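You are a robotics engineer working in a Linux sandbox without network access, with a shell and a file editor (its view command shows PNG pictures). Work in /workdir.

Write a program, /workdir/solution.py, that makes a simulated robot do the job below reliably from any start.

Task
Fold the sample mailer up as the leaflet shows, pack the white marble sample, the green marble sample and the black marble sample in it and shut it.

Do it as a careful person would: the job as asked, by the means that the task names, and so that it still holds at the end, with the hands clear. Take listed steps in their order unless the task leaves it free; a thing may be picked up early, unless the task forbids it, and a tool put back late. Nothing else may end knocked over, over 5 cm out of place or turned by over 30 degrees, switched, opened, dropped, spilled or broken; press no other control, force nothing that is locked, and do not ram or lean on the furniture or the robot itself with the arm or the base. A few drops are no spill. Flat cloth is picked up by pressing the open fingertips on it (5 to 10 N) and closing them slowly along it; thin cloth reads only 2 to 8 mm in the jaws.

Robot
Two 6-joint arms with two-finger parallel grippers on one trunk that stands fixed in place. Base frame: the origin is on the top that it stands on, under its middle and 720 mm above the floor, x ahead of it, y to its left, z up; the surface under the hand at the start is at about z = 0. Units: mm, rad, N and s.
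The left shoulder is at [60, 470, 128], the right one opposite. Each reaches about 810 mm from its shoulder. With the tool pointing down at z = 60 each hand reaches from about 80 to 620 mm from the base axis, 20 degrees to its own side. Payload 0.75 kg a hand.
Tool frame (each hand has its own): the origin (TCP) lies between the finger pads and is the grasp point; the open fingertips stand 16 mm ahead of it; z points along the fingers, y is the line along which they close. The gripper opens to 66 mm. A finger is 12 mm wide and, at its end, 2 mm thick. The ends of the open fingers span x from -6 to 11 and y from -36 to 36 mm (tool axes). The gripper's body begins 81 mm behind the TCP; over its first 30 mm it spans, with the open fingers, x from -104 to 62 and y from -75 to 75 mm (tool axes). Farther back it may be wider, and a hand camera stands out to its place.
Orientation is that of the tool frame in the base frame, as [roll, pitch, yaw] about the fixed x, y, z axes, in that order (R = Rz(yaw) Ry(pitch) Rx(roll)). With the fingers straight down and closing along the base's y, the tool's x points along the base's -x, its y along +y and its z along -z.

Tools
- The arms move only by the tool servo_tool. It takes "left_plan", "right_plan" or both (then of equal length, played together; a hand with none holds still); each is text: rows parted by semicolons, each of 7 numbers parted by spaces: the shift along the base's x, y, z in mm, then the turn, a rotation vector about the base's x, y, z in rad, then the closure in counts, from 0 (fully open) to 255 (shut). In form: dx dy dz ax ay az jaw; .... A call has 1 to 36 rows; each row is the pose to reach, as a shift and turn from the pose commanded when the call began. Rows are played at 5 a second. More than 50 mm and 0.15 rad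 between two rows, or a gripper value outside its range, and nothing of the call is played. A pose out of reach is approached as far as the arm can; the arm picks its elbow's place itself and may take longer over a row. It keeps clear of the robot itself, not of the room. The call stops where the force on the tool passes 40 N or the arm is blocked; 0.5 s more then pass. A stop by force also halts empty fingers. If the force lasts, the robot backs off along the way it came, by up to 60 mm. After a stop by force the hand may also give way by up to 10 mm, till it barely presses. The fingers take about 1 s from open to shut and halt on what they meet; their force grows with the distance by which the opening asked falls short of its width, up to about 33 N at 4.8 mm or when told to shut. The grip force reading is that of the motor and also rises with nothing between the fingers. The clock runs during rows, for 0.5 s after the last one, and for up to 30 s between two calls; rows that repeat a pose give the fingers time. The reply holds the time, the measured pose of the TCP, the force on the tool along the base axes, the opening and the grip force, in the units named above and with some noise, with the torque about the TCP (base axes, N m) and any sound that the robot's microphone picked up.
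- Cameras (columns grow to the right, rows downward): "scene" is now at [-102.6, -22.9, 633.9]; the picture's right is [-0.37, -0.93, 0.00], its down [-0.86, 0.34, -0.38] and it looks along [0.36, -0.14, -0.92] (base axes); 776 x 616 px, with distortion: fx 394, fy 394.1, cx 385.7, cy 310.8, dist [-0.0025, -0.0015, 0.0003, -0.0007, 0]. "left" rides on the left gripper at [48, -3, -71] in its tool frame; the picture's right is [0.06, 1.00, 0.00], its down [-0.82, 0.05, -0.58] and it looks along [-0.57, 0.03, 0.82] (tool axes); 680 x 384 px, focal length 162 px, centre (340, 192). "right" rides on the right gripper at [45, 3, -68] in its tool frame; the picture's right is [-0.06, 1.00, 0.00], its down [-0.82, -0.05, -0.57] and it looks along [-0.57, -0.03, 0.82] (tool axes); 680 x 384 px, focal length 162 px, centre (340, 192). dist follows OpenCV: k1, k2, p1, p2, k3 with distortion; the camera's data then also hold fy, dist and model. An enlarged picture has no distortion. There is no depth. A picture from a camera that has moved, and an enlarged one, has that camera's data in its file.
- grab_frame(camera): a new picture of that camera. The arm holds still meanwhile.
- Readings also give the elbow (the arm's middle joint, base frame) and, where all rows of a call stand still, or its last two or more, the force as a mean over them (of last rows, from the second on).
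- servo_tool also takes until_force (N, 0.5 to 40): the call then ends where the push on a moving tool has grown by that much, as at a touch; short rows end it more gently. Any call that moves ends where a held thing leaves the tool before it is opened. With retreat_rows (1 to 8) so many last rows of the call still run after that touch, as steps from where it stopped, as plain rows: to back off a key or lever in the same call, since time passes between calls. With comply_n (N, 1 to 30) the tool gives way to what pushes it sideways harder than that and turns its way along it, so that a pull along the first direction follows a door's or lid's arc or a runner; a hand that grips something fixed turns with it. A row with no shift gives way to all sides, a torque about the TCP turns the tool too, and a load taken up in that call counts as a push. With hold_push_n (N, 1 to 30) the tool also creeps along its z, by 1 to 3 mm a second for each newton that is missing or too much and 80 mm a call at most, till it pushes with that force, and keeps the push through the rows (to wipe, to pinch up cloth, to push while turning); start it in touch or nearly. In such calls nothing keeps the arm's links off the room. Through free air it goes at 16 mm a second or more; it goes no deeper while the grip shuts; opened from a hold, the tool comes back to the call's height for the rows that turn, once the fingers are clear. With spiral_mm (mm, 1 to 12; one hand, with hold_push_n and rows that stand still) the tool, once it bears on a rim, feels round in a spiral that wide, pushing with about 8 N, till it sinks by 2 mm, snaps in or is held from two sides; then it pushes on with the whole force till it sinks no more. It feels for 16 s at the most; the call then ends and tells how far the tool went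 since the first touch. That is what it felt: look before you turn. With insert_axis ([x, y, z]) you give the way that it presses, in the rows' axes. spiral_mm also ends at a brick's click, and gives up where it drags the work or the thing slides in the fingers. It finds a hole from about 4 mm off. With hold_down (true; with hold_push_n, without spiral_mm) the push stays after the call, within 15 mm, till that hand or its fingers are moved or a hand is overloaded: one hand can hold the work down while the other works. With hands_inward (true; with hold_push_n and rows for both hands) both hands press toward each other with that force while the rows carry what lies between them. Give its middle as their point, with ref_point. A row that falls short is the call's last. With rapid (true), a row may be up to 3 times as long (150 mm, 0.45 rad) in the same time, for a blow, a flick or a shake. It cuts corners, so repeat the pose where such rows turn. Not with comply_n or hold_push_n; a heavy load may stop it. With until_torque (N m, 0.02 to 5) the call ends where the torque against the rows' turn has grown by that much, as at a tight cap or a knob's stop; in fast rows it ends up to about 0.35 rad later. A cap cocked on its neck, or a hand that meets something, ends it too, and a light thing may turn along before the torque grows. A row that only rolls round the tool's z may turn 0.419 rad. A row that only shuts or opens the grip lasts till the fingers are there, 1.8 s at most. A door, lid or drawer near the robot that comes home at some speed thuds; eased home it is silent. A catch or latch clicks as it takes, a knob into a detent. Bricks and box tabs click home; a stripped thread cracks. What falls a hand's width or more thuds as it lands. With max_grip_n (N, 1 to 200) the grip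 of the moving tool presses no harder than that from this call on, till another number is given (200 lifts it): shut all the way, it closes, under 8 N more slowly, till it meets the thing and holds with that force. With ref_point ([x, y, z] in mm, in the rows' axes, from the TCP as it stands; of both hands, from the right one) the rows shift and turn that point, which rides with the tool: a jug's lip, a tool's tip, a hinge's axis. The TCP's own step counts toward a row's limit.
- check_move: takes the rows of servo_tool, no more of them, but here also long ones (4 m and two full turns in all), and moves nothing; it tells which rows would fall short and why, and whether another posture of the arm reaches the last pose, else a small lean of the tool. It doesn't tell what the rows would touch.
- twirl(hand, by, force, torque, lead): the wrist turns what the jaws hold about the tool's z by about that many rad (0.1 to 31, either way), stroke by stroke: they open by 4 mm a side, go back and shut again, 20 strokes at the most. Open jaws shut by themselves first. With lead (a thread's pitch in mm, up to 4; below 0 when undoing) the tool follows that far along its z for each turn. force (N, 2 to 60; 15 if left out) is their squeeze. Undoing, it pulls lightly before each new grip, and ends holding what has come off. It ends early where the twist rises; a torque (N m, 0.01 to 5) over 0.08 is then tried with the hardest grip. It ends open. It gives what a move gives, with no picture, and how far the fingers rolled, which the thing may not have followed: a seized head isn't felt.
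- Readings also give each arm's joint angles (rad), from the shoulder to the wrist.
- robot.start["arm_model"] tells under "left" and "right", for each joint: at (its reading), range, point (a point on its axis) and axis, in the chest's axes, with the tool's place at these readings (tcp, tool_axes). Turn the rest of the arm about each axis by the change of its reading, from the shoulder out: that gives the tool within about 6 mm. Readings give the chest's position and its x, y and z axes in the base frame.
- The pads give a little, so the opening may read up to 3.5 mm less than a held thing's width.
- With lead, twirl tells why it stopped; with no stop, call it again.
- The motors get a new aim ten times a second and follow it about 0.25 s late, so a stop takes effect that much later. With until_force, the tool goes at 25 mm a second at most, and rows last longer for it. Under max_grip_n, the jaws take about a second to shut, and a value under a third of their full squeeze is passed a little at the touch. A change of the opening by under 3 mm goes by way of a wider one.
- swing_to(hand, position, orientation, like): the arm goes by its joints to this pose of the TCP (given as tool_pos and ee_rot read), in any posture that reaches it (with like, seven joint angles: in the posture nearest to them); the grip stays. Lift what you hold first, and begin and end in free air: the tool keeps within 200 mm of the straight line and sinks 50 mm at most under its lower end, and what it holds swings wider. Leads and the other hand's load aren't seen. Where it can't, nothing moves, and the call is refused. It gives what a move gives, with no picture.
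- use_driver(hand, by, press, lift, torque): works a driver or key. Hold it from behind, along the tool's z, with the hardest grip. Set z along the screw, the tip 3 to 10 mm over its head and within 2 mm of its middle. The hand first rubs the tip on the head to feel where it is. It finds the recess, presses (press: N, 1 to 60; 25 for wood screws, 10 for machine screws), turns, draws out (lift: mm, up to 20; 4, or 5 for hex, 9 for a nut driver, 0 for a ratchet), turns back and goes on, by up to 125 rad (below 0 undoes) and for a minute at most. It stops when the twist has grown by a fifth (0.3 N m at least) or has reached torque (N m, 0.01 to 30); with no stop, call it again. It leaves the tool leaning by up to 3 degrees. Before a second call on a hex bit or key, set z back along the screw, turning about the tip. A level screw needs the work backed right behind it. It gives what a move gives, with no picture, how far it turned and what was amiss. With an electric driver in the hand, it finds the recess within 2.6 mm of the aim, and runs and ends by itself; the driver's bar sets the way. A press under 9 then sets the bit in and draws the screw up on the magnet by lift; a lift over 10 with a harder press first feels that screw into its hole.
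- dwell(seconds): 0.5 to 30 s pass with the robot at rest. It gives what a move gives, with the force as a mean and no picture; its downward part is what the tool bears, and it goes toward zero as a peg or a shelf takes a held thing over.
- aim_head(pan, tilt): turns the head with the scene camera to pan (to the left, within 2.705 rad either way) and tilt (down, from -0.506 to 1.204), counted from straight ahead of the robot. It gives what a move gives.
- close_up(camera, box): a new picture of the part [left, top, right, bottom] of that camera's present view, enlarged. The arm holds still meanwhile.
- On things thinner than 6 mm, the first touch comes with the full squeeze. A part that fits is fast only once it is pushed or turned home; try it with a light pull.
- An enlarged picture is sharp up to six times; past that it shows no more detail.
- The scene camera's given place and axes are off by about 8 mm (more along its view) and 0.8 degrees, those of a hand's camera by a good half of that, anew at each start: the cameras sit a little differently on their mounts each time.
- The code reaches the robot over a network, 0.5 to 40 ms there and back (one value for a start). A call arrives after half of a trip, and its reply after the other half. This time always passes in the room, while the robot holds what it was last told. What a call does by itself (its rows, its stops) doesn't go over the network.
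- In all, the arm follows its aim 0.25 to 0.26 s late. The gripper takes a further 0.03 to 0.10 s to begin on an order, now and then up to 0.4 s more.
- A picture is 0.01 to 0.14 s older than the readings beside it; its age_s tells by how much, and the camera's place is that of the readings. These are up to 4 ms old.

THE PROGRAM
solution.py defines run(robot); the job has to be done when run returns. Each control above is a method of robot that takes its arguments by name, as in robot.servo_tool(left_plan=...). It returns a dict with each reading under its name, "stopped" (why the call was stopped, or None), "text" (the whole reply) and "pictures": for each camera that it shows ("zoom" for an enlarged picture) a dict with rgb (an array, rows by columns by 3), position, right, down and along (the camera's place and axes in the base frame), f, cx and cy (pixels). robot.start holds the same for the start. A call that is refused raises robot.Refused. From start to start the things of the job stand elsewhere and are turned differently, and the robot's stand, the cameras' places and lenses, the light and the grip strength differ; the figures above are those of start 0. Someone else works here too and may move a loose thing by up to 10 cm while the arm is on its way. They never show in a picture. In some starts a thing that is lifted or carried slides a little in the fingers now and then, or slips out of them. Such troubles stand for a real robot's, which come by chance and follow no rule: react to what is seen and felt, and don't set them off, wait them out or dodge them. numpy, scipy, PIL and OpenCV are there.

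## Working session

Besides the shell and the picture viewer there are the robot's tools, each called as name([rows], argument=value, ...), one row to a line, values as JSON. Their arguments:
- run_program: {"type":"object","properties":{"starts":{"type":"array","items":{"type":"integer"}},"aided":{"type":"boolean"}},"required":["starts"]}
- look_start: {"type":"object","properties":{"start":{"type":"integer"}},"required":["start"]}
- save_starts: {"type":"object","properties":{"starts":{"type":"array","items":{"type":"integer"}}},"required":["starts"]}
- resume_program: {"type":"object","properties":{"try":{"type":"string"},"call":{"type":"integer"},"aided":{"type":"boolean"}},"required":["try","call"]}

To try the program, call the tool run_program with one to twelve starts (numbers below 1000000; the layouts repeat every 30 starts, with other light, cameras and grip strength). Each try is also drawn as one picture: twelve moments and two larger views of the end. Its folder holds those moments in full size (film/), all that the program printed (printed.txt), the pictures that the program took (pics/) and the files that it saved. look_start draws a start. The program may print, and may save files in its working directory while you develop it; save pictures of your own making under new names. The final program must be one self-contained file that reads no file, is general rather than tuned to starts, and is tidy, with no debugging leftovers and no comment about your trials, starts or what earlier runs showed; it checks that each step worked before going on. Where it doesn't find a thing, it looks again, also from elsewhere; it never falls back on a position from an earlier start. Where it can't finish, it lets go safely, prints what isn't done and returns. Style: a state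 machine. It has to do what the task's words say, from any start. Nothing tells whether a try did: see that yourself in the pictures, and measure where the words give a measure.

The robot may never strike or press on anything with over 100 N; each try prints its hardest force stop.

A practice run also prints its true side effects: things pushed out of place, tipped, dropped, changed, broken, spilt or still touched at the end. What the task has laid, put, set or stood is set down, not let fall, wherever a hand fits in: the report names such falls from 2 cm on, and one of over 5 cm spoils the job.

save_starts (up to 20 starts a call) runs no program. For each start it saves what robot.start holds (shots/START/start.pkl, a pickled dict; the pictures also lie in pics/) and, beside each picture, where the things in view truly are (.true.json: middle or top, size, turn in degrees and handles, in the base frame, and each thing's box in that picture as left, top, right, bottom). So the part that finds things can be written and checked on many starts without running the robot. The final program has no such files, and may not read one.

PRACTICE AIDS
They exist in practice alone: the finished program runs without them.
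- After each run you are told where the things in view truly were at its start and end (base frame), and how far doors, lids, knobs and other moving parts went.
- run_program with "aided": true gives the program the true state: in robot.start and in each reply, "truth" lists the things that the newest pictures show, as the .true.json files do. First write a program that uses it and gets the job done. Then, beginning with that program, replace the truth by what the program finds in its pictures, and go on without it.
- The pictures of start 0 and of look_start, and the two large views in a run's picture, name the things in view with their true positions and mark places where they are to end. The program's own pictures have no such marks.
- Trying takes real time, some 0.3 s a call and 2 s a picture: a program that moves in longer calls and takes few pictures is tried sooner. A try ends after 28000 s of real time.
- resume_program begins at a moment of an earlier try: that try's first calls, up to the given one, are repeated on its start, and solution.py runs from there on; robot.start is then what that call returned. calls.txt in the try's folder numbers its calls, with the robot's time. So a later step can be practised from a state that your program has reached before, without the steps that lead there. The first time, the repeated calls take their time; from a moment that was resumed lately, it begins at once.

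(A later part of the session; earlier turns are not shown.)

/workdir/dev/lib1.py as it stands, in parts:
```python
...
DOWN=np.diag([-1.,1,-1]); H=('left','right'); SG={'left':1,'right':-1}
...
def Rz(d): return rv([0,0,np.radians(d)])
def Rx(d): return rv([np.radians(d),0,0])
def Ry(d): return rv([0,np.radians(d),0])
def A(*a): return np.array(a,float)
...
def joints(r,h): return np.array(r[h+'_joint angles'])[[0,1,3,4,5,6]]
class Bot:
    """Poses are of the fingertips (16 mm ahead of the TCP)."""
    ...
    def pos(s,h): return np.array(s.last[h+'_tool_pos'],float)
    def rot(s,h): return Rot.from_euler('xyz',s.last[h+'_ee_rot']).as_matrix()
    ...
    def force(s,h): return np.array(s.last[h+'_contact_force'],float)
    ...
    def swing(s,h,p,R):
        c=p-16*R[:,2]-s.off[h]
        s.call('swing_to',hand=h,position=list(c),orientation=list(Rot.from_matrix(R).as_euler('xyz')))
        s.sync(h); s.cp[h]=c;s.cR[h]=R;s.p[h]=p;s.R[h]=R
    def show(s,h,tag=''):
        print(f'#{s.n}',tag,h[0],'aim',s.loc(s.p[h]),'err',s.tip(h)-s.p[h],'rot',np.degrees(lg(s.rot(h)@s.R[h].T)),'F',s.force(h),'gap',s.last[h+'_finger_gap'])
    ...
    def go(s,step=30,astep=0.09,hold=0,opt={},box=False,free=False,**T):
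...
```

```bash
cd /workdir; ls; ls dev; ls runs; cat dev/lib1.py
```

```text
dev
pics
runs
shots
solution.py
start0
view
014_start18.pkl
014_start28.pkl
cal1.py
cal2.py
e1.py
e2.py
e3.py
e4.py
e5.py
e6.py
fr.py
geo.py
kin.py
kp.py
lib0.py
lib1.py
mk.sh
mont.py
rect.py
vis0.py
003_start29
004_start3
005_start26
006_start26
007_start26
007_start33
007_start5
008_start28
009_start28
010_start28
011_start28
012_start28
013_start28
014_start18
014_start28
import numpy as np, cv2, json, pickle
from scipy.spatial.transform import Rotation as Rot
np.set_printoptions(precision=1,suppress=True,linewidth=200)
DOWN=np.diag([-1.,1,-1]); H=('left','right'); SG={'left':1,'right':-1}
def rv(v): return Rot.from_rotvec(v).as_matrix()
def lg(R): return Rot.from_matrix(R).as_rotvec()
def Rz(d): return rv([0,0,np.radians(d)])
def Rx(d): return rv([np.radians(d),0,0])
def Ry(d): return rv([0,np.radians(d),0])
def A(*a): return np.array(a,float)
def cs(d): return np.cos(np.radians(d)),np.sin(np.radians(d))
def J(gap): return float(np.clip(255*(1-gap/66.),0,255))
class Kin:
    def __init__(s,model,chest):
        ix=[0,1,3,4,5,6]
        s.at=np.array(model['at'])[ix]; s.pt=np.array(model['point'])[ix]+chest; s.ax=np.array(model['axis'])[ix]
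        s.ax/=np.linalg.norm(s.ax,axis=1)[:,None]
        s.rng=np.array(model['range'])[ix]; s.tcp=np.array(model['tcp'])+chest
        s.R=Rot.from_matrix(np.array(model['tool_axes']).T).as_matrix()
    def fk(s,q):
        R=np.eye(3); t=np.zeros(3); P=[];W=[]
        for i in range(6):
            P.append(R@s.pt[i]+t); W.append(R@s.ax[i])
            r=cv2.Rodrigues(s.ax[i]*(q[i]-s.at[i]))[0]; t=R@(s.pt[i]-r@s.pt[i])+t; R=R@r
        p=R@s.tcp+t; P=np.array(P);W=np.array(W)
        return p,R@s.R,np.vstack([np.cross(W,p-P).T,W.T])
    def ik(s,p,R,q):
        q=np.array(q,float)
        for i in range(40):
            p0,R0,J=s.fk(q); e=np.r_[p-p0,cv2.Rodrigues(R@R0.T)[0].ravel()*200]; J[3:]*=200
            d=np.linalg.solve(J.T@J+np.eye(6)*10.,J.T@e); m=np.abs(d).max()
            q+=d*min(1,0.3/max(m,1e-9))
            if m<2e-5: break
        return q
    def lag(s,q,d):
        p,R,J=s.fk(q); r=-(J[2]+np.cross(J[3:].T,-130*R[:,2])[:,2])
        up=A(-4,.024*r[1]-5.2,2,.1*r[3]-4,.1*r[4]-2.6,-5); dn=A(4,.086*r[1]-6.9,.029*r[2]+8.8,.1*r[3]+4,.1*r[4]+3,5)
        return ((up+dn)/2+d*(up-dn)/2)*1e-3
def joints(r,h): return np.array(r[h+'_joint angles'])[[0,1,3,4,5,6]]
class Bot:
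    """Poses are of the fingertips (16 mm ahead of the TCP)."""
    def __init__(s,robot):
        s.r=robot; s.last=robot.start; s.n=0
        s.K={h:Kin(robot.start['arm_model'][h],A(0,0,128)) for h in H}
        s.cp={};s.cR={};s.p={};s.R={};s.dir={};s.jaw={};s.off={h:np.zeros(3) for h in H};s.trim={}
        for h in H: s.sync(h); s.jaw[h]=J(s.last[h+'_finger_gap'])
    def mark(s,name):
        pickle.dump({k:v for k,v in s.__dict__.items() if k not in('r','K')},open(f'mark_{name}.pkl','wb')); print('MARK',name,'call',s.n)
    def restore(s,run,name):
        s.__dict__.update(pickle.load(open(f'/workdir/runs/{run}/mark_{name}.pkl','rb')))
    def sync(s,h):
        s.cp[h]=s.pos(h);s.cR[h]=s.rot(h);s.p[h]=s.tip(h);s.R[h]=s.rot(h);s.dir[h]=np.zeros(6);s.trim[h]=np.zeros(6)
    def pos(s,h): return np.array(s.last[h+'_tool_pos'],float)
    def rot(s,h): return Rot.from_euler('xyz',s.last[h+'_ee_rot']).as_matrix()
    def tip(s,h): return s.pos(h)+16*s.rot(h)[:,2]+s.off[h]
    def force(s,h): return np.array(s.last[h+'_contact_force'],float)
    def call(s,name,**k):
        r=getattr(s.r,name)(**k); s.n+=1
        if 'left_tool_pos' in r: s.last=r
        if name in('servo_tool','swing_to','dwell'):
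            odd=[l for l in r['text'].split('\n') if not l.startswith(('time_s','left_','right_','left joints','right joints','chest','head'))]
            if odd: print(f'#{s.n} !!',' | '.join(odd)[:330])
        return r
    def swing(s,h,p,R):
        c=p-16*R[:,2]-s.off[h]
        s.call('swing_to',hand=h,position=list(c),orientation=list(Rot.from_matrix(R).as_euler('xyz')))
        s.sync(h); s.cp[h]=c;s.cR[h]=R;s.p[h]=p;s.R[h]=R
    def show(s,h,tag=''):
        print(f'#{s.n}',tag,h[0],'aim',s.loc(s.p[h]),'err',s.tip(h)-s.p[h],'rot',np.degrees(lg(s.rot(h)@s.R[h].T)),'F',s.force(h),'gap',s.last[h+'_finger_gap'])
    def loc(s,p): return s.B[1].T@(p-s.B[0]) if hasattr(s,'B') else p
    def go(s,step=30,astep=0.09,hold=0,opt={},box=False,free=False,**T):
        T={h:(v if isinstance(v,list) else [v]) for h,v in T.items()}
        if box: T={h:[(None if p is None else s.B[0]+s.B[1]@np.array(p,float),None if R is None else s.B[1]@R,j) for p,R,j in v] for h,v in T.items()}
        cur={h:(s.p[h],s.R[h],s.jaw[h]) for h in T}; rows={h:[] for h in T}
        for i in range(len(next(iter(T.values())))):
            nx={h:tuple(c if t is None else t for c,t in zip(cur[h],T[h][i])) for h in T}
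            n=max(1,max(int(np.ceil(max(np.linalg.norm(nx[h][0]-cur[h][0])/step,np.linalg.norm(lg(nx[h][1]@cur[h][1].T))/astep)-1e-6)) for h in T))
            for h in T:
                w=lg(nx[h][1]@cur[h][1].T)
                for k in range(1,n+1):
                    f=k/n; rows[h].append((cur[h][0]+f*(nx[h][0]-cur[h][0]),rv(f*w)@cur[h][1],cur[h][2]+f*(nx[h][2]-cur[h][2])))
            cur=nx
        cmd={}
        for h in T:
            rows[h]+=[rows[h][-1]]*hold; K=s.K[h]; cmd[h]=[]
            qa=q=K.ik(s.pos(h),s.rot(h),joints(s.last,h)); d=s.dir[h].copy()
            for p,R,j in rows[h]:
                c=p-16*R[:,2]-s.off[h]; q=K.ik(c,R,q); mv=np.abs(q-qa)>.0012
                d=np.where(mv,np.sign(q-qa),d); qa=np.where(mv,q,qa)
                p0,R0,_=K.fk(q); p1,R1,_=K.fk(q-K.lag(q,d)+s.trim[h])
                cmd[h].append((c+p1-p0,R1@R0.T@R,j))
            s.dir[h]=d; s.trim[h]=np.zeros(6)
        N=len(next(iter(rows.values()))); a=0
        while a<N:
            b=min(N,a+20 if any(np.linalg.norm(lg(x[1]@s.cR[h].T))>2.5 for h in T for x in cmd[h][a:a+36]) else a+36)
            k={h+'_plan':';'.join(' '.join('%.4f'%x for x in(*(p-s.cp[h]),*lg(R@s.cR[h].T)))+' %d'%round(j) for p,R,j in cmd[h][a:b]) for h in T}
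            r=s.call('servo_tool',**k,**opt)
            for h in T: s.cp[h],s.cR[h],s.jaw[h]=cmd[h][b-1]; s.p[h],s.R[h]=rows[h][b-1][:2]
            if r['stopped']:
                for h in T: s.sync(h)
                return r
            a=b
        return r
    def settle(s,h,tol=1.,n=3):
        for i in range(n):
            if np.linalg.norm(s.tip(h)-s.p[h])<tol: break
            K=s.K[h]; qa=K.ik(s.pos(h),s.rot(h),joints(s.last,h)); q=K.ik(s.p[h]-16*s.R[h][:,2]-s.off[h],s.R[h],qa); qc=K.ik(s.cp[h],s.cR[h],qa)
            e=q-qa; keep=(np.sign(e)==s.dir[h])|(np.abs(e)<=.0012)
            s.trim[h]=np.where(keep,qc+np.where(np.abs(e)>.0012,e,0)-(q-K.lag(q,s.dir[h])),0)
            s.go(**{h:(None,None,None)})
    def pic(s,cam='scene'):
        r=s.call('grab_frame',camera=cam); s.truth=r.get('truth')
        if cam=='scene': s.view=r['pictures'][cam]
        return r['pictures'][cam]
    def zoom(s,P,half=100,name=None):
        p=s.view; u,v=proj(p,P); hh=half*616/776
        u=min(max(u,half),775-half); v=min(max(v,hh),615-hh)
        r=s.call('close_up',camera='scene',box=[int(u-half),int(v-hh),int(u+half),int(v+hh)]); s.truth=r.get('truth')
        if name: cv2.imwrite(name+'.png',r['pictures']['zoom']['rgb'][:,:,::-1])
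        return r['pictures']['zoom']
    def ang(s,tag='',half=130,at=(30,0,30)):
        s.zoom(s.B[0]+s.B[1]@A(*at),half,'z%03d'%(s.n+1))
        d={''.join(w[0] for w in t['name'].split()[2:]):t['now'] for t in s.truth if 'now' in t and 'mailer' in t['name']}
        M=[t for t in s.truth if t['name']=='sample mailer']
        print(f'#{s.n}',tag,[(*m['centre'],m['yaw'],m['tilt']) for m in M],' '.join(f'{k}={v:.0f}' for k,v in sorted(d.items()) if abs(v)>0.5))
        return d
    def box(s):
        M=[t for t in s.truth if t['name']=='sample mailer'][0]
        s.B=A(*M['centre'][:2],0),Rz(M['yaw']+90)
def proj(p,P):
    d=np.array(P,float)-p['position']; z=d@p['along']
    return p['cx']+p['f']*(d@p['right'])/z, p['cy']+p['f']*(d@p['down'])/z
```

```bash
cd /workdir; cat dev/vis0.py; cat dev/cal2.py; cat dev/mk.sh; cat dev/mont.py; cat shots/0/pics/000_scene.true.json | head -c 6000
```

```text
HALF=[(275.3,0),(275.3,50.5),(273.5,58.8),(268.8,66),(261,71),(252.5,72.7),(224.5,72.7),(224.5,77.8),(217.3,77.8),(200.3,126.6),(163.7,126.6),(148,117),(138,109.5),(129,101.5),(122.5,93),(118.5,85),(117,77.8),
(114.8,77.8),(114.8,85.8),(112.3,85.8),(110.4,113.4),(96.7,138.4),(63.5,138.4),(59.6,134.3),(59.6,86),(56.6,88.3),(58,95),(58,147.8),(53.8,147.8),(53.5,153.3),(50.3,210.5),(40.7,210.5),(39,213.3),(20.5,213.3),(18.8,210.5),
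(-18.8,210.5),(-20.5,213.3),(-39,213.3),(-40.7,210.5),(-50.3,210.5),(-53.5,153.3),(-53.8,147.8),(-58,147.8),(-58,95),(-56.6,88.3),(-59.6,86),(-59.6,134.3),(-63.5,138.4),(-96.7,138.4),(-110.4,113.4),(-112.3,85.8),(-114.8,85.8),(-114.8,10.8),(-109.5,9.3),(-105.6,5.4),(-104.2,0)]
OUT=np.array(HALF+[(u,-v) for u,v in HALF[-2:0:-1]],float)
SLOTS=[np.array([(a,c),(a,d),(b,d),(b,c)],float) for a,b in((17.8,41.7),(-41.7,-17.8)) for c,d in((80,84.7),(-84.7,-80))]
def samples(poly,ds,minlen=9,sign=1):
    a=np.sum(poly[:,0]*np.roll(poly[:,1],-1)-poly[:,1]*np.roll(poly[:,0],-1)); P=[];N=[]
    for p,q in zip(poly,np.roll(poly,-1,0)):
        L=np.linalg.norm(q-p)
        if L<minlen: continue
        t=(q-p)/L; n=np.array([t[1],-t[0]])*np.sign(a)*sign; k=max(1,int((L-3)/ds))
        for s in (np.arange(k)+.5)/k*(L-3)+1.5: P.append(p+t*s);N.append(n)
    return np.array(P),np.array(N)
def flat_edges(ds=4):
    P,N=samples(OUT,ds); m=~((np.abs(np.abs(P[:,0])-58.8)<2)&(np.abs(P[:,1])>85)&(np.abs(P[:,1])<140))
    P,N=P[m],N[m]
    for s in SLOTS:
        p,n=samples(s,ds,4,-1); P=np.r_[P,p];N=np.r_[N,n]
    return np.c_[P,np.full(len(P),3.)],np.c_[N,np.zeros(len(P))]
class Cam:
    def __init__(s,p,c=None,R=None):
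        s.p=p; s.c=np.array(p['position'],float) if c is None else c
        s.R=Rot.from_matrix(np.array([p['right'],p['down'],p['along']],float).T).as_matrix() if R is None else R
        s.f=A(p['f'],p.get('fy',p['f'])); s.k=A(p['cx'],p['cy']); s.d=p.get('dist')
    def px(s,P):
        X=(np.asarray(P,float)-s.c)@s.R; z=np.maximum(X[...,2:],1e-3); x=X[...,:2]/z
        if s.d is not None:
            k1,k2,p1,p2,k3=s.d; r=np.minimum((x**2).sum(-1,keepdims=True),2.5); a,b=x[...,:1],x[...,1:]
            x=x*(1+k1*r+k2*r*r+k3*r**3)+np.concatenate([2*p1*a*b+p2*(r+2*a*a),p1*(r+2*b*b)+2*p2*a*b],-1)
        return x*s.f+s.k
    def moved(s,x): return Cam(s.p,s.c+x[:3],cv2.Rodrigues(x[3:6]*1e-3)[0]@s.R)
def look(im,x): 
    x=np.asarray(x,np.float32); sh=x.shape[:-1]; x=x.reshape(-1,x.shape[-2],2) if x.ndim>2 else x[None]
    o=cv2.remap(im,x[...,0]-.5,x[...,1]-.5,cv2.INTER_LINEAR,borderMode=cv2.BORDER_REPLICATE); return o.reshape(sh+im.shape[2:])
def cardness(rgb):
    f=rgb.astype(np.float32); return cv2.GaussianBlur(1.3*f[...,1]-f[...,2],(0,0),.7)
def fit_cam(cam,rgb,P,N,ranges=(22,12,6,3,2,2),mask=None):
    F=cardness(rgb); Hh,W=F.shape; g=rgb.astype(np.float32).max(-1)
    for rg in ranges:
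        x=cam.px(P); z=((P-cam.c)@cam.R)[:,2]; T=np.cross(N,[0,0,1.])
        t=cam.px(P+T*.5)-x; t/=np.linalg.norm(t,axis=1)[:,None]+1e-9; n=np.c_[t[:,1],-t[:,0]]; n*=np.sign(((cam.px(P+N*.5)-x)*n).sum(1))[:,None]
        ok=(z>20)&(x[:,0]>3)&(x[:,0]<W-3)&(x[:,1]>3)&(x[:,1]<Hh-3)
        s=np.arange(-rg-1,rg+1.01,.5); pr=sum(look(F,x[:,None]+s[None,:,None]*n[:,None]+k*t[:,None]) for k in(-1,0,1))/3
        d=(pr[:,:-4]-pr[:,4:]); s=s[2:-2]; w=d*np.exp(-.5*(s/(rg*.9))**2); i=np.clip(w.argmax(1),1,len(s)-2); a=np.arange(len(i))
        y0,y1,y2=d[a,i-1],d[a,i],d[a,i+1]; off=s[i]+.5*np.clip(.5*(y0-y2)/np.minimum(y0-2*y1+y2,-1e-6),-1,1)
        ok&=y1>5
        if mask is not None: ok&=look(mask,x+off[:,None]*n)<.01
        if ok.sum()<20: return cam,0,9
        tg=x+off[:,None]*n
        for it in range(6):
            x0=cam.px(P[ok]); r=((tg[ok]-x0)*n[ok]).sum(1); Jm=np.stack([((cam.moved(e*.01).px(P[ok])-x0)*n[ok]).sum(1)/.01 for e in np.eye(6)],1)
            sc=max(.35,rg/4*(.75**it)); w=1/(1+(r/sc)**2)**2 if it else 1/(1+(r/sc)**2)
            cam=cam.moved(np.linalg.solve((Jm.T*w)@Jm+np.eye(6)*1e-3*sc**2,Jm.T@(w*r)))
    return cam,int((np.abs(r)<.7).sum()),float(np.median(np.abs(r)))
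exec(open('dev/lib1.py').read()); exec(open('dev/vis0.py').read())
def skew(a): return np.array([[0,-a[2],a[1]],[a[2],0,-a[0]],[-a[1],a[0],0]])
def design(l,K,B,terms):
    p,R,Jm=K.fk(l['q']); c0=Cam(l['pic']); d=c0.c-p
    Jc=Jm.copy(); Jc[:3]+=np.cross(Jm[3:].T,d).T
    com=-120*R[:,2]-12*R[:,0]; r=-(Jm[2]+np.cross(Jm[3:].T,com)[:,2])
    cols={}
    cols['cam_t']=np.vstack([l['R'],np.zeros((3,3))]); cols['cam_r']=np.vstack([np.zeros((3,3)),l['R']])*1e-3
    cols['box']=np.array([[1,0,0,0,0,0],[0,1,0,0,0,0],np.r_[np.cross([0,0,1],c0.c-B[0]),0,0,1]*1e-3]).T
    cols['off']=Jc[:,1:]*1e-3
    cols['sag']=(Jc*r)[:,1:]*1e-5
    cols['sign']=(Jc*np.tanh(r/A(1,30,30,5,5,2)))[:,3:]*1e-3
    cols['sin']=np.hstack([Jc*np.sin(l['q']),Jc*np.cos(l['q'])])*1e-3
    cols['z']=np.eye(6)[:,2:3]
    y=np.r_[l['c']-c0.c,lg(l['cR']@c0.R.T)]
    Wt=A(1,1,1,200,200,200)
    return np.hstack([cols[t] for t in terms])*Wt[:,None],y*Wt,[cols[t].shape[1] for t in terms]
for run in ['014_start28','014_start18']:
    L,M,B=pickle.load(open(f'dev/{run}.pkl','rb')); K=Kin(M['right'],A(0,0,128))
    L=[l for l in L if l['n']>70 and l['med']<.25 and l['tag']=='rand']
    base=['cam_t','cam_r','box','off']
    for terms in (base,base+['sag'],base+['sign'],base+['sag','sign'],base+['sag','sign','z'],base+['sag','sign','sin']):
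        D=[design(l,K,B,terms) for l in L]; X=np.vstack([d[0] for d in D]); y=np.concatenate([d[1] for d in D])
        w=np.ones(len(y))
        for it in range(8):
            x=np.linalg.solve((X.T*w)@X+np.eye(X.shape[1])*1e-4,X.T@(w*y)); r=y-X@x; w=1/(1+(r/1.)**2)
        r=r.reshape(-1,6); print(run,len(L),terms[4:],'med',np.round(np.median(np.abs(r),0)*1.48,2).tolist(),'max',np.abs(r).max(0))
        if terms[4:] in(['sag','sign'],):
            i=0
            for t,n in zip(terms,D[0][2]): print('   ',t,x[i:i+n]); i+=n
#!/bin/bash
cd /workdir/dev; cat "$@" > ../solution.py
import sys,glob,cv2,numpy as np
# usage: mont.py cols scale files...
cols=int(sys.argv[1]); sc=float(sys.argv[2]); ims=[]
for f in sys.argv[3:]:
    im=cv2.imread(f)
    if ims and 0: pass
    im=cv2.resize(im,None,fx=sc,fy=sc,interpolation=cv2.INTER_AREA)
    cv2.putText(im,f.split('/')[-1][:-4],(4,16),0,.55,(0,0,255),2); ims.append(im)
H=max(i.shape[0] for i in ims);W=max(i.shape[1] for i in ims)
ims=[cv2.copyMakeBorder(i,0,H-i.shape[0],0,W-i.shape[1],0) for i in ims]
while len(ims)%cols: ims.append(ims[0]*0)
cv2.imwrite('/workdir/view/a.png',np.vstack([np.hstack(ims[k:k+cols]) for k in range(0,len(ims),cols)]))
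{"time_s": 0.0, "things": [{"name": "sample mailer", "centre": [109.0, -279.0, 2.0], "size": [176.0, 113.0, 3.0], "yaw": -107.0, "tilt": 0, "foot_top_z": [0.0, 3.0], "box": [423, 261, 532, 326]}, {"name": "marble sample", "centre": [293.0, 80.0, 8.0], "size": [70.0, 35.0, 16.0], "yaw": 5.0, "tilt": 0, "foot_top_z": [0.0, 16.0], "box": [237, 249, 270, 291]}, {"name": "sample mailer inside", "top": [113.0, -280.0, 3.0], "size": [132.0, 86.0], "yaw": -107.0}, {"name": "marble sample", "centre": [183.0, 76.0, 8.0], "size": [70.0, 35.0, 16.0], "yaw": 133.0, "tilt": 0, "foot_top_z": [0.0, 16.0], "box": [251, 300, 291, 345]}, {"name": "marble sample", "centre": [283.0, -63.0, 8.0], "size": [70.0, 35.0, 16.0], "yaw": -33.0, "tilt": 0, "foot_top_z": [0.0, 16.0], "box": [315, 230, 345, 269]}, {"name": "sample mailer left inner wall", "centre": [163.0, -105.0, 2.0], "handles": [[169.0, -85.0, 2.0]], "moves": "turns", "axis": [0.96, -0.29, 0.0], "pivot": [155.0, -132.0, 2.0], "now": 0.0, "shut_open": [90.0, 0.0], "box": [356, 271, 393, 327]}, {"name": "sample mailer left wall top", "centre": [154.0, -135.0, 2.0], "moves": "turns", "axis": [0.96, -0.29, 0.0], "pivot": [153.0, -139.0, 2.0], "now": 0.0, "shut_open": [90.0, 0.0], "box": [389, 271, 397, 326]}, {"name": "sample mailer left back ear", "centre": [222.0, -198.0, 2.0], "handles": [[224.0, -179.0, 2.0]], "moves": "turns", "axis": [0.96, -0.29, 0.0], "pivot": [217.0, -223.0, 2.0], "now": 0.0, "shut_open": [90.0, 0.0], "box": [396, 240, 425, 267]}, {"name": "sample mailer left outer wall", "centre": [144.0, -166.0, 2.0], "moves": "turns", "axis": [0.96, -0.29, 0.0], "pivot": [136.0, -194.0, 2.0], "now": -0.0, "shut_open": [90.0, 0.0], "box": [391, 267, 431, 329]}, {"name": "sample mailer left lid wing", "centre": [301.0, -235.0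, 2.0], "handles": [[318.0, -220.0, 2.0]], "moves": "turns", "axis": [0.96, -0.29, 0.0], "pivot": [293.0, -254.0, 2.0], "now": 0.0, "shut_open": [90.0, 0.0], "box": [397, 195, 427, 239]}, {"name": "sample mailer tuck flap", "centre": [348.0, -352.0, 2.0], "handles": [[365.0, -357.0, 2.0]], "moves": "turns", "axis": [-0.29, -0.96, 0.0], "pivot": [324.0, -345.0, 2.0], "now": -0.0, "shut_open": [90.0, 0.0], "box": [421, 168, 494, 192]}, {"name": "sample mailer lid", "centre": [271.0, -329.0, 2.0], "moves": "turns", "axis": [-0.29, -0.96, 0.0], "pivot": [219.0, -312.0, 2.0], "now": -0.0, "shut_open": [90.0, 0.0], "box": [420, 187, 508, 240]}, {"name": "sample mailer right lid wing", "centre": [243.0, -423.0, 2.0], "handles": [[249.0, -445.0, 2.0]], "moves": "turns", "axis": [-0.96, 0.29, 0.0], "pivot": [247.0, -402.0, 2.0], "now": 0.0, "shut_open": [90.0, 0.0], "box": [498, 191, 527, 234]}, {"name": "sample mailer left front ear", "centre": [61.0, -149.0, 2.0], "handles": [[71.0, -131.0, 2.0]], "moves": "turns", "axis": [0.96, -0.29, 0.0], "pivot": [52.0, -172.0, 2.0], "now": -0.0, "shut_open": [90.0, 0.0], "box": [403, 327, 436, 357]}, {"name": "leaflet", "centre": [596.0, -225.0, 133.0], "size": [420.0, 193.0, 265.0], "yaw": -97.0, "tilt": 0, "foot_top_z": [0.0, 265.0], "box": [215, -3, 462, 163]}, {"name": "sample mailer back wall", "centre": [191.0, -304.0, 2.0], "moves": "turns", "axis": [-0.29, -0.96, 0.0], "pivot": [163.0, -295.0, 2.0], "now": -0.0, "shut_open": [90.0, 0.0], "box": [422, 234, 517, 267]}]}
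```

View /workdir/start0/pics/000_scene.png

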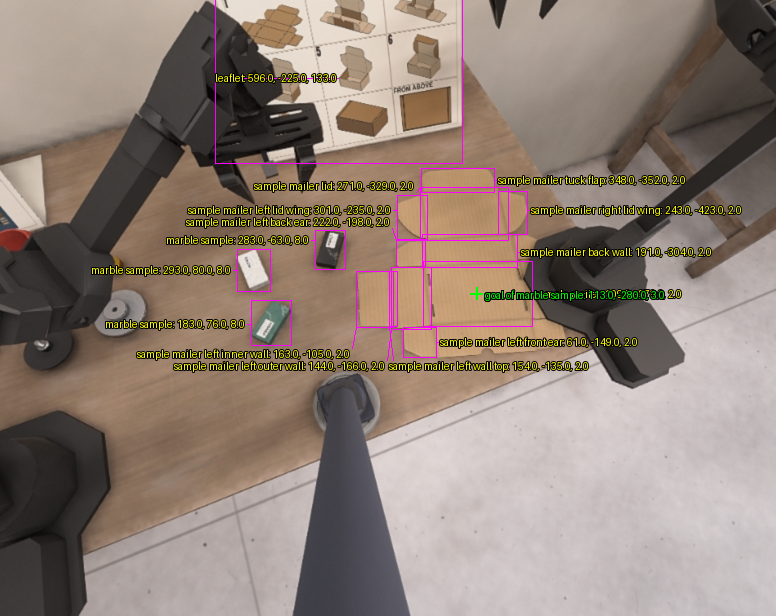

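```bash
cd /workdir; cat dev/e4.py; echo ------; cat dev/e6.py; ls view pics | head -40; cat dev/geo.py | head -60
```

```text
def run(robot):
    b=Bot(robot)
    b.swing('left',A(180,120,150),DOWN); b.swing('right',A(180,-260,150),DOWN)
    b.call('aim_head',pan=-0.3,tilt=1.15); b.pic(); b.box()
    R=Rx(-35)@DOWN; o=33*R[:,1]
    b.go(box=True,left=(A(0,230,30)-o,R,0),right=((0,-40,30),Rx(30)@DOWN,255))
    b.go(box=True,step=3,right=((0,-40,0),None,None),left=(A(0,225,3)-o,None,None));b.show('left');b.show('right')
    b.ang('start',45,(0,200,0)); b.box()
    z0=(b.loc(b.tip('left'))+o)[2]-.5; print(z0)
    for v,z in[(210,0),(206,0),(203,0),(201,1),(201,4),(201,8),(200,12),(199,18),(220,18),(220,1),(195,1),(185,20),(160,45)]:
        b.go(box=True,step=2,left=(A(0,v,z0+z)-o,None,None)); b.show('left',(v,z)); b.ang('',45,(0,200,0))
    b.go(box=True,left=(A(0,230,40)-o,None,None)); b.ang('free',70,(0,180,0))
------
def run(robot):
    b=Bot(robot); h='right'; rng=np.random.default_rng(2)
    b.swing('left',A(250,300,200),DOWN); b.swing(h,A(250,-350,200),DOWN)
    b.call('aim_head',pan=-0.5,tilt=1.15); b.pic(); b.box(); L=[]
    def rec(tag):
        p=b.pic(h); L.append(dict(tag=tag,pic=p,q=joints(b.last,h),p=b.pos(h),R=b.rot(h),d=b.dir[h].copy(),gap=b.last[h+'_finger_gap']))
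    for i in range(26):
        R=Ry(rng.uniform(-25,25))@Rx(rng.uniform(-15,50))@Rz(rng.uniform(-100,100))@DOWN
        P=A(rng.uniform(-20,120),rng.uniform(-20,110),rng.uniform(50,110))
        b.go(box=True,right=(P,R,0 if i%2 else 255),hold=3); rec('rand')
        if i%6==0:
            K=b.K[h]; q=K.ik(b.pos(h),b.rot(h),joints(b.last,h)); p0,R0=b.p[h],b.R[h]
            for sg in(1,-1):
                p,R,_=K.fk(q+sg*A(.04,-.04,-.04,.08,.08,.08)); b.go(right=[(p+16*R[:,2],R,None),(p0,R0,None)],step=10,hold=3); rec('back%d'%sg)
    pickle.dump((L,robot.start['arm_model'],b.B),open('cal.pkl','wb'))
pics:

view:
a.png
m0.png
m1.png
m2.png
rect.png
import json,numpy as np,collections
np.set_printoptions(precision=1,suppress=True)
D=collections.defaultdict(list)
for i in range(30):
    T={}
    for c in ['scene','left','right']:
        for t in json.load(open(f'shots/{i}/pics/000_{c}.true.json'))['things']: T[t['name']]=t
    M=T['sample mailer']; c=np.array(M['centre'][:2]); a=np.radians(M['yaw']+90)
    for n in('sample mailer tuck flap','sample mailer lid'):
        if n in T:
            d=np.array(T[n]['centre'][:2])-c; a=np.arctan2(d[1],d[0]); break
    R=np.array([[np.cos(a),np.sin(a)],[-np.sin(a),np.cos(a)]])
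    for n,t in T.items():
        if 'pivot' in t:
            D[n].append(np.r_[R@(np.array(t['pivot'][:2])-c),R@(np.array(t['centre'][:2])-c),R@(np.array(t.get('handles',[t['centre']])[0][:2])-c)])
for n in sorted(D): print(n[14:].ljust(18),len(D[n]),np.mean(D[n],0),np.std(D[n],0).max().round(1))
```

```bash
cd /workdir; python3 - <<'E'
import json,glob
for s in range(30):
    T=[]
    for f in glob.glob(f'shots/{s}/pics/*.true.json'): T+=json.load(open(f))['things']
    seen=set();out=[]
    for t in T:
        k=(t['name'],tuple(t.get('centre',[0])))
        if k in seen: continue
        seen.add(k)
        if t['name'] in('sample mailer','marble sample','leaflet'): out.append((t['name'][0:1].upper() if t['name']!='sample mailer' else 'B',int(t['centre'][0]),int(t['centre'][1]),int(t['yaw'])))
    print(s,' '.join('%s(%d,%d,%d)'%o for o in sorted(out)))
E
```

```text
0 B(109,-279,-107) L(596,-225,-97) M(183,76,133) M(283,-63,-33) M(293,80,5)
1 B(74,-260,-85) L(628,640,-90) M(231,52,55) M(269,-78,-172) M(369,60,-118)
2 B(72,-255,-96) M(126,25,-139) M(234,56,136) M(472,5,-123)
3 B(63,-210,-76) L(607,-271,-94) L(629,640,-90) M(270,44,75) M(352,62,178) M(388,-59,-134)
4 B(91,-269,-108) L(585,-275,-98) M(171,-30,154) M(362,-88,136) M(406,58,-23)
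5 B(175,-325,-102) M(102,48,-111) M(265,-75,-72) M(292,95,-152)
6 B(107,-240,-114) M(180,37,163) M(243,137,-84) M(280,-41,114)
7 B(137,-279,-87) M(212,-38,68) M(316,-68,75) M(328,143,67)
8 B(200,-261,-85) M(259,165,-79) M(264,-31,39) M(401,-92,-7)
9 B(185,-263,-123) L(628,640,-90) M(194,81,9) M(247,-27,71) M(332,53,104)
10 B(133,-282,-85) L(561,-265,-79) M(145,108,-71) M(186,-36,-23) M(299,44,48)
11 B(98,-298,-86) L(498,-245,-89) L(628,640,-90) M(264,-32,88) M(328,62,-142) M(353,-52,77)
12 B(76,-232,-107) L(520,-271,-86) L(629,640,-90) M(140,18,-151) M(283,76,125) M(452,37,167)
13 B(89,-215,-81) L(629,640,-90) M(199,66,-53) M(313,55,-179) M(349,-64,36)
14 B(48,-274,-102) L(628,640,-90) M(243,7,-78) M(275,-87,-58) M(370,44,-60)
15 B(49,-168,-99) M(261,101,-48) M(388,-48,-180) M(406,25,5)
16 B(192,-247,-122) M(230,10,22) M(333,32,60) M(364,-67,-74)
17 B(61,-285,-73) L(521,-255,-69) L(629,640,-90) M(157,151,11) M(266,-11,-158) M(419,94,-171)
18 B(143,-209,-106) M(257,136,-43) M(311,-71,71) M(406,109,40)
19 B(215,-337,163) L(628,540,-90) M(10,-150,-53) M(187,-22,-10) M(289,-99,78)
20 B(69,-249,-60) L(561,-257,-83) L(628,640,-90) M(228,51,114) M(344,34,149) M(354,-76,-54)
21 B(117,-240,-100) L(628,640,-90) M(98,36,167) M(240,-90,0) M(357,-85,-18)
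22 B(35,-254,-93) L(587,-164,-88) M(123,72,-92) M(233,36,-48) M(320,-77,-84)
23 B(168,-285,-120) M(126,27,-102) M(237,30,-53) M(353,13,2)
24 B(64,-270,-108) L(629,640,-90) M(246,-31,180) M(285,112,-38) M(326,21,91)
25 B(18,-180,-116) L(504,-223,-90) M(124,56,19) M(190,-102,125) M(326,-115,-7)
26 B(214,-334,-107) M(200,-2,-118) M(316,-27,152) M(387,-120,-122)
27 B(138,-288,-102) L(629,640,-90) M(200,53,173) M(315,-81,-42) M(421,-93,71)
28 B(183,-208,-88) L(577,-143,-90) M(243,157,-119) M(297,-30,33) M(409,49,-36)
29 B(56,-273,-98) L(510,-277,-85) L(628,640,-90) M(221,112,-149) M(264,-22,-92) M(400,-10,-176)
```

```bash
cd /workdir; cat > dev/e7.py <<'E'
def run(robot):
    b=Bot(robot); L=[]
    b.swing('left',A(250,300,200),DOWN); b.swing('right',A(250,-250,200),DOWN)
    for h,P,R in (('left',A(170,20,0),Rx(-30)@DOWN),('left',A(150,240,0),DOWN),('left',A(200,30,0),Ry(25)@Rx(-20)@Rz(60)@DOWN)):
        b.go(**{h:(P+A(0,0,60),R,255)}); b.go(**{h:(P+A(0,0,15),R,255)},hold=2)
        def rec(t):
            L.append(dict(h=h,t=t,cp=b.cp[h].copy(),cR=b.cR[h].copy(),p=b.pos(h),R=b.rot(h),q=joints(b.last,h),F=b.force(h),T=np.array(b.last[h+'_ft_torque']))); b.show(h,t)
        rec('free')
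        for d in [(0,0,-8),(0,0,-14),(10,0,-14),(20,0,-14),(-10,0,-14),(-20,0,-14),(0,0,-14),(0,8,-14),(0,-8,-14),(0,0,-14),(0,0,15)]:
            b.go(step=4,hold=3,**{h:(P+A(*d),R,255)}); rec(d)
        b.go(**{h:(P+A(0,0,100),R,255)})
    pickle.dump((L,robot.start['arm_model']),open('kp.pkl','wb'))
E
dev/mk.sh lib1.py e7.py
```

```text
(no output)
```

run_program(starts=[28])

```text
start 28: the program ran to its end; ended at 81 s after 44 calls; force stops 13, the hardest at 56 N; side effects: none; picture: runs/015_start28/film.png
truly, at the start (base frame, mm): sample mailer middle [183.0, -208.0, 2.0], turned -88.0 degrees; marble sample middle [243.0, 157.0, 8.0], turned -119.0 degrees; sample mailer inside top [187.0, -208.0, 3.0], turned -88.0 degrees; marble sample middle [297.0, -30.0, 8.0], turned 33.0 degrees; marble sample middle [409.0, 49.0, 8.0], turned -36.0 degrees; sample mailer left back ear middle [263.0, -95.0, 2.0], turned to 0.0 degrees (shut 90.0, open 0.0); sample mailer left inner wall middle [176.0, -26.0, 2.0], turned to 0.0 degrees (shut 90.0, open 0.0); sample mailer left lid wing middle [350.0, -103.0, 2.0], turned to 0.0 degrees (shut 90.0, open 0.0); sample mailer left wall top middle [177.0, -58.0, 2.0], turned to 0.0 degrees (shut 90.0, open 0.0); sample mailer left outer wall middle [179.0, -90.0, 2.0], turned to -0.0 degrees (shut 90.0, open 0.0); sample mailer lid middle [352.0, -201.0, 2.0], turned to -0.0 degrees (shut 90.0, open 0.0); sample mailer right lid wing middle [357.0, -299.0, 2.0], turned to 0.0 degrees (shut 90.0, open 0.0); sample mailer back wall middle [269.0, -205.0, 2.0], turned to -0.0 degrees (shut 90.0, open 0.0); sample mailer tuck flap middle [433.0, -198.0, 2.0], turned to -0.0 degrees (shut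 90.0, open 0.0); sample mailer right back ear middle [271.0, -314.0, 2.0], turned to 0.0 degrees (shut 90.0, open 0.0); leaflet middle [577.0, -143.0, 133.0], turned -90.0 degrees
truly, at the end (base frame, mm): sample mailer middle [183.0, -208.0, 2.0], turned -88.0 degrees; marble sample middle [243.0, 157.0, 8.0], turned -119.0 degrees; sample mailer inside top [187.0, -208.0, 3.0], turned -88.0 degrees; marble sample middle [297.0, -30.0, 8.0], turned 33.0 degrees; marble sample middle [409.0, 49.0, 8.0], turned -36.0 degrees; sample mailer left inner wall middle [176.0, -26.0, 2.0], turned to 0.0 degrees (shut 90.0, open 0.0); sample mailer left wall top middle [177.0, -58.0, 2.0], turned to 0.0 degrees (shut 90.0, open 0.0); sample mailer left outer wall middle [179.0, -90.0, 2.0], turned to -0.0 degrees (shut 90.0, open 0.0); sample mailer left back ear middle [263.0, -95.0, 2.0], turned to 0.0 degrees (shut 90.0, open 0.0); sample mailer back wall middle [269.0, -205.0, 2.0], turned to -0.0 degrees (shut 90.0, open 0.0); sample mailer left front ear middle [95.0, -101.0, 2.0], turned to -0.0 degrees (shut 90.0, open 0.0); sample mailer right back ear middle [271.0, -314.0, 2.0], turned to 0.0 degrees (shut 90.0, open 0.0); sample mailer right outer wall middle [188.0, -325.0, 2.0], turned to -0.0 degrees (shut 90.0, open 0.0); sample mailer left lid wing middle [350.0, -103.0, 2.0], turned to 0.0 degrees (shut 90.0, open 0.0); sample mailer lid middle [352.0, -201.0, 2.0], turned to -0.0 degrees (shut 90.0, open 0.0); sample mailer right lid wing middle [357.0, -299.0, 2.0], turned to 0.0 degrees (shut 90.0, open 0.0)
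truly, parts that move: sample mailer left back ear turns from 90 (shut) to 0 (open) degrees: 0 at the start, 0 to 0 on the way, 0 at the end; sample mailer left inner wall turns from 90 (shut) to 0 (open) degrees: 0 at the start, 0 to 0 on the way, 0 at the end; sample mailer left lid wing turns from 90 (shut) to 0 (open) degrees: 0 at the start, 0 to 0 on the way, 0 at the end; sample mailer left wall top turns from 90 (shut) to 0 (open) degrees: 0 at the start, 0 to 0 on the way, 0 at the end; sample mailer left outer wall turns from 90 (shut) to 0 (open) degrees: -0 at the start, -0 to -0 on the way, -0 at the end; sample mailer lid turns from 90 (shut) to 0 (open) degrees: -0 at the start, -0 to -0 on the way, -0 at the end; sample mailer right lid wing turns from 90 (shut) to 0 (open) degrees: 0 at the start, 0 to 0 on the way, 0 at the end; sample mailer back wall turns from 90 (shut) to 0 (open) degrees: -0 at the start, -0 to -0 on the way, -0 at the end
 on the tool passed its limit at 44 N (the readings are from after the stop); the commanded pose is now the measured one
#28 (0, 0, -14) l aim [152.4 238.    1.8] err [0. 0. 0.] rot [0. 0. 0.] F [-0.6  1.   7.2] gap 0.1
#29 !! stops so far: 12, the hardest at 56 N
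#29 (0, 0, 15) l aim [150. 240.  15.] err [ 1.3 -3.8  1.7] rot [-0.9 -0.2  0.1] F [ 0.9  0.  -1.1] gap 0.1
#30 !! stops so far: 12, the hardest at 56 N
#31 !! stops so far: 12, the hardest at 56 N
#32 !! stops so far: 12, the hardest at 56 N
#32 free l aim [200.  30.  15.] err [ 1.1 -4.6  3.4] rot [-0.1 -0.9  0.6] F [ 0.6 -0.4  0.9] gap 0.1
#33 !! stops so far: 12, the hardest at 56 N
#33 (0, 0, -8) l aim [200.  30.  -8.] err [ 1.3 -3.8 13.8] rot [-0.7 -0.3  0.5] F [-1.1  8.8 18.3] gap 0.1
#34 !! stops so far: 12, the hardest at 56 N
#34 (0, 0, -14) l aim [200.  30. -14.] err [ 1.3 -3.8 19.7] rot [-1.2 -0.1  0.3] F [-3.  14.7 27.3] gap 0.1
#35 !! stops so far: 12, the hardest at 56 N
#35 (10, 0, -14) l aim [210.  30. -14.] err [-8.8 -3.7 19.6] rot [-0.6  0.4 -0.9] F [-9.  20.6 26.5] gap 0.1
#36 !! stops so far: 12, the hardest at 56 N
#36 (20, 0, -14) l aim [220.  30. -14.] err [-18.9  -3.6  19.5] rot [-0.1  0.9 -2.3] F [-12.8  22.4  28. ] gap 0.1
#37 !! stops so far: 12, the hardest at 56 N
#37 (-10, 0, -14) l aim [190.  30. -14.] err [11.3 -3.9 20.1] rot [-1.6 -1.4  1.4] F [ 2.2  7.4 15.5] gap 0.1
#38 !! stops so far: 12, the hardest at 56 N
#38 (-20, 0, -14) l aim [180.  30. -14.] err [21.1 -4.  20.3] rot [-1.9 -1.5  2. ] F [ 5.   6.7 14.2] gap 0.1
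#39 !! stops so far: 12, the hardest at 56 N
#39 (0, 0, -14) l aim [200.  30. -14.] err [ 1.2 -4.2 19.6] rot [-0.8 -0.2 -0.1] F [-5.8 17.8 25.5] gap 0.1
#40 !! stops so far: 12, the hardest at 56 N
#40 (0, 8, -14) l aim [200.  38. -14.] err [  1.3 -11.7  19.7] rot [-1.9 -0.9  0.5] F [ 0.3 -2.  11.6] gap 0.1
#41 !! stops so far: 13, the hardest at 56 N | stopped in row 6 (left hand): the force on the tool passed its limit at 41 N (the readings are from after the stop); the commanded pose is now the measured one
#41 (0, -8, -14) l aim [200.9  25.9   6. ] err [0. 0. 0.] rot [0. 0. 0.] F [0.7 1.6 5.3] gap 0.1
#42 !! stops so far: 13, the hardest at 56 N
#42 (0, 0, -14) l aim [200.  30. -14.] err [ 1.6 -4.2 19.8] rot [-2.  -0.1  0.4] F [-1.6 10.1 20.3] gap 0.1
#43 !! stops so far: 13, the hardest at 56 N
#43 (0, 0, 15) l aim [200.  30.  15.] err [ 1.8 -4.7  8.9] rot [-1.3 -0.9  0.1] F [-0.1 -0.3 -1.7] gap 0.1
#44 !! stops so far: 13, the hardest at 56 N
```

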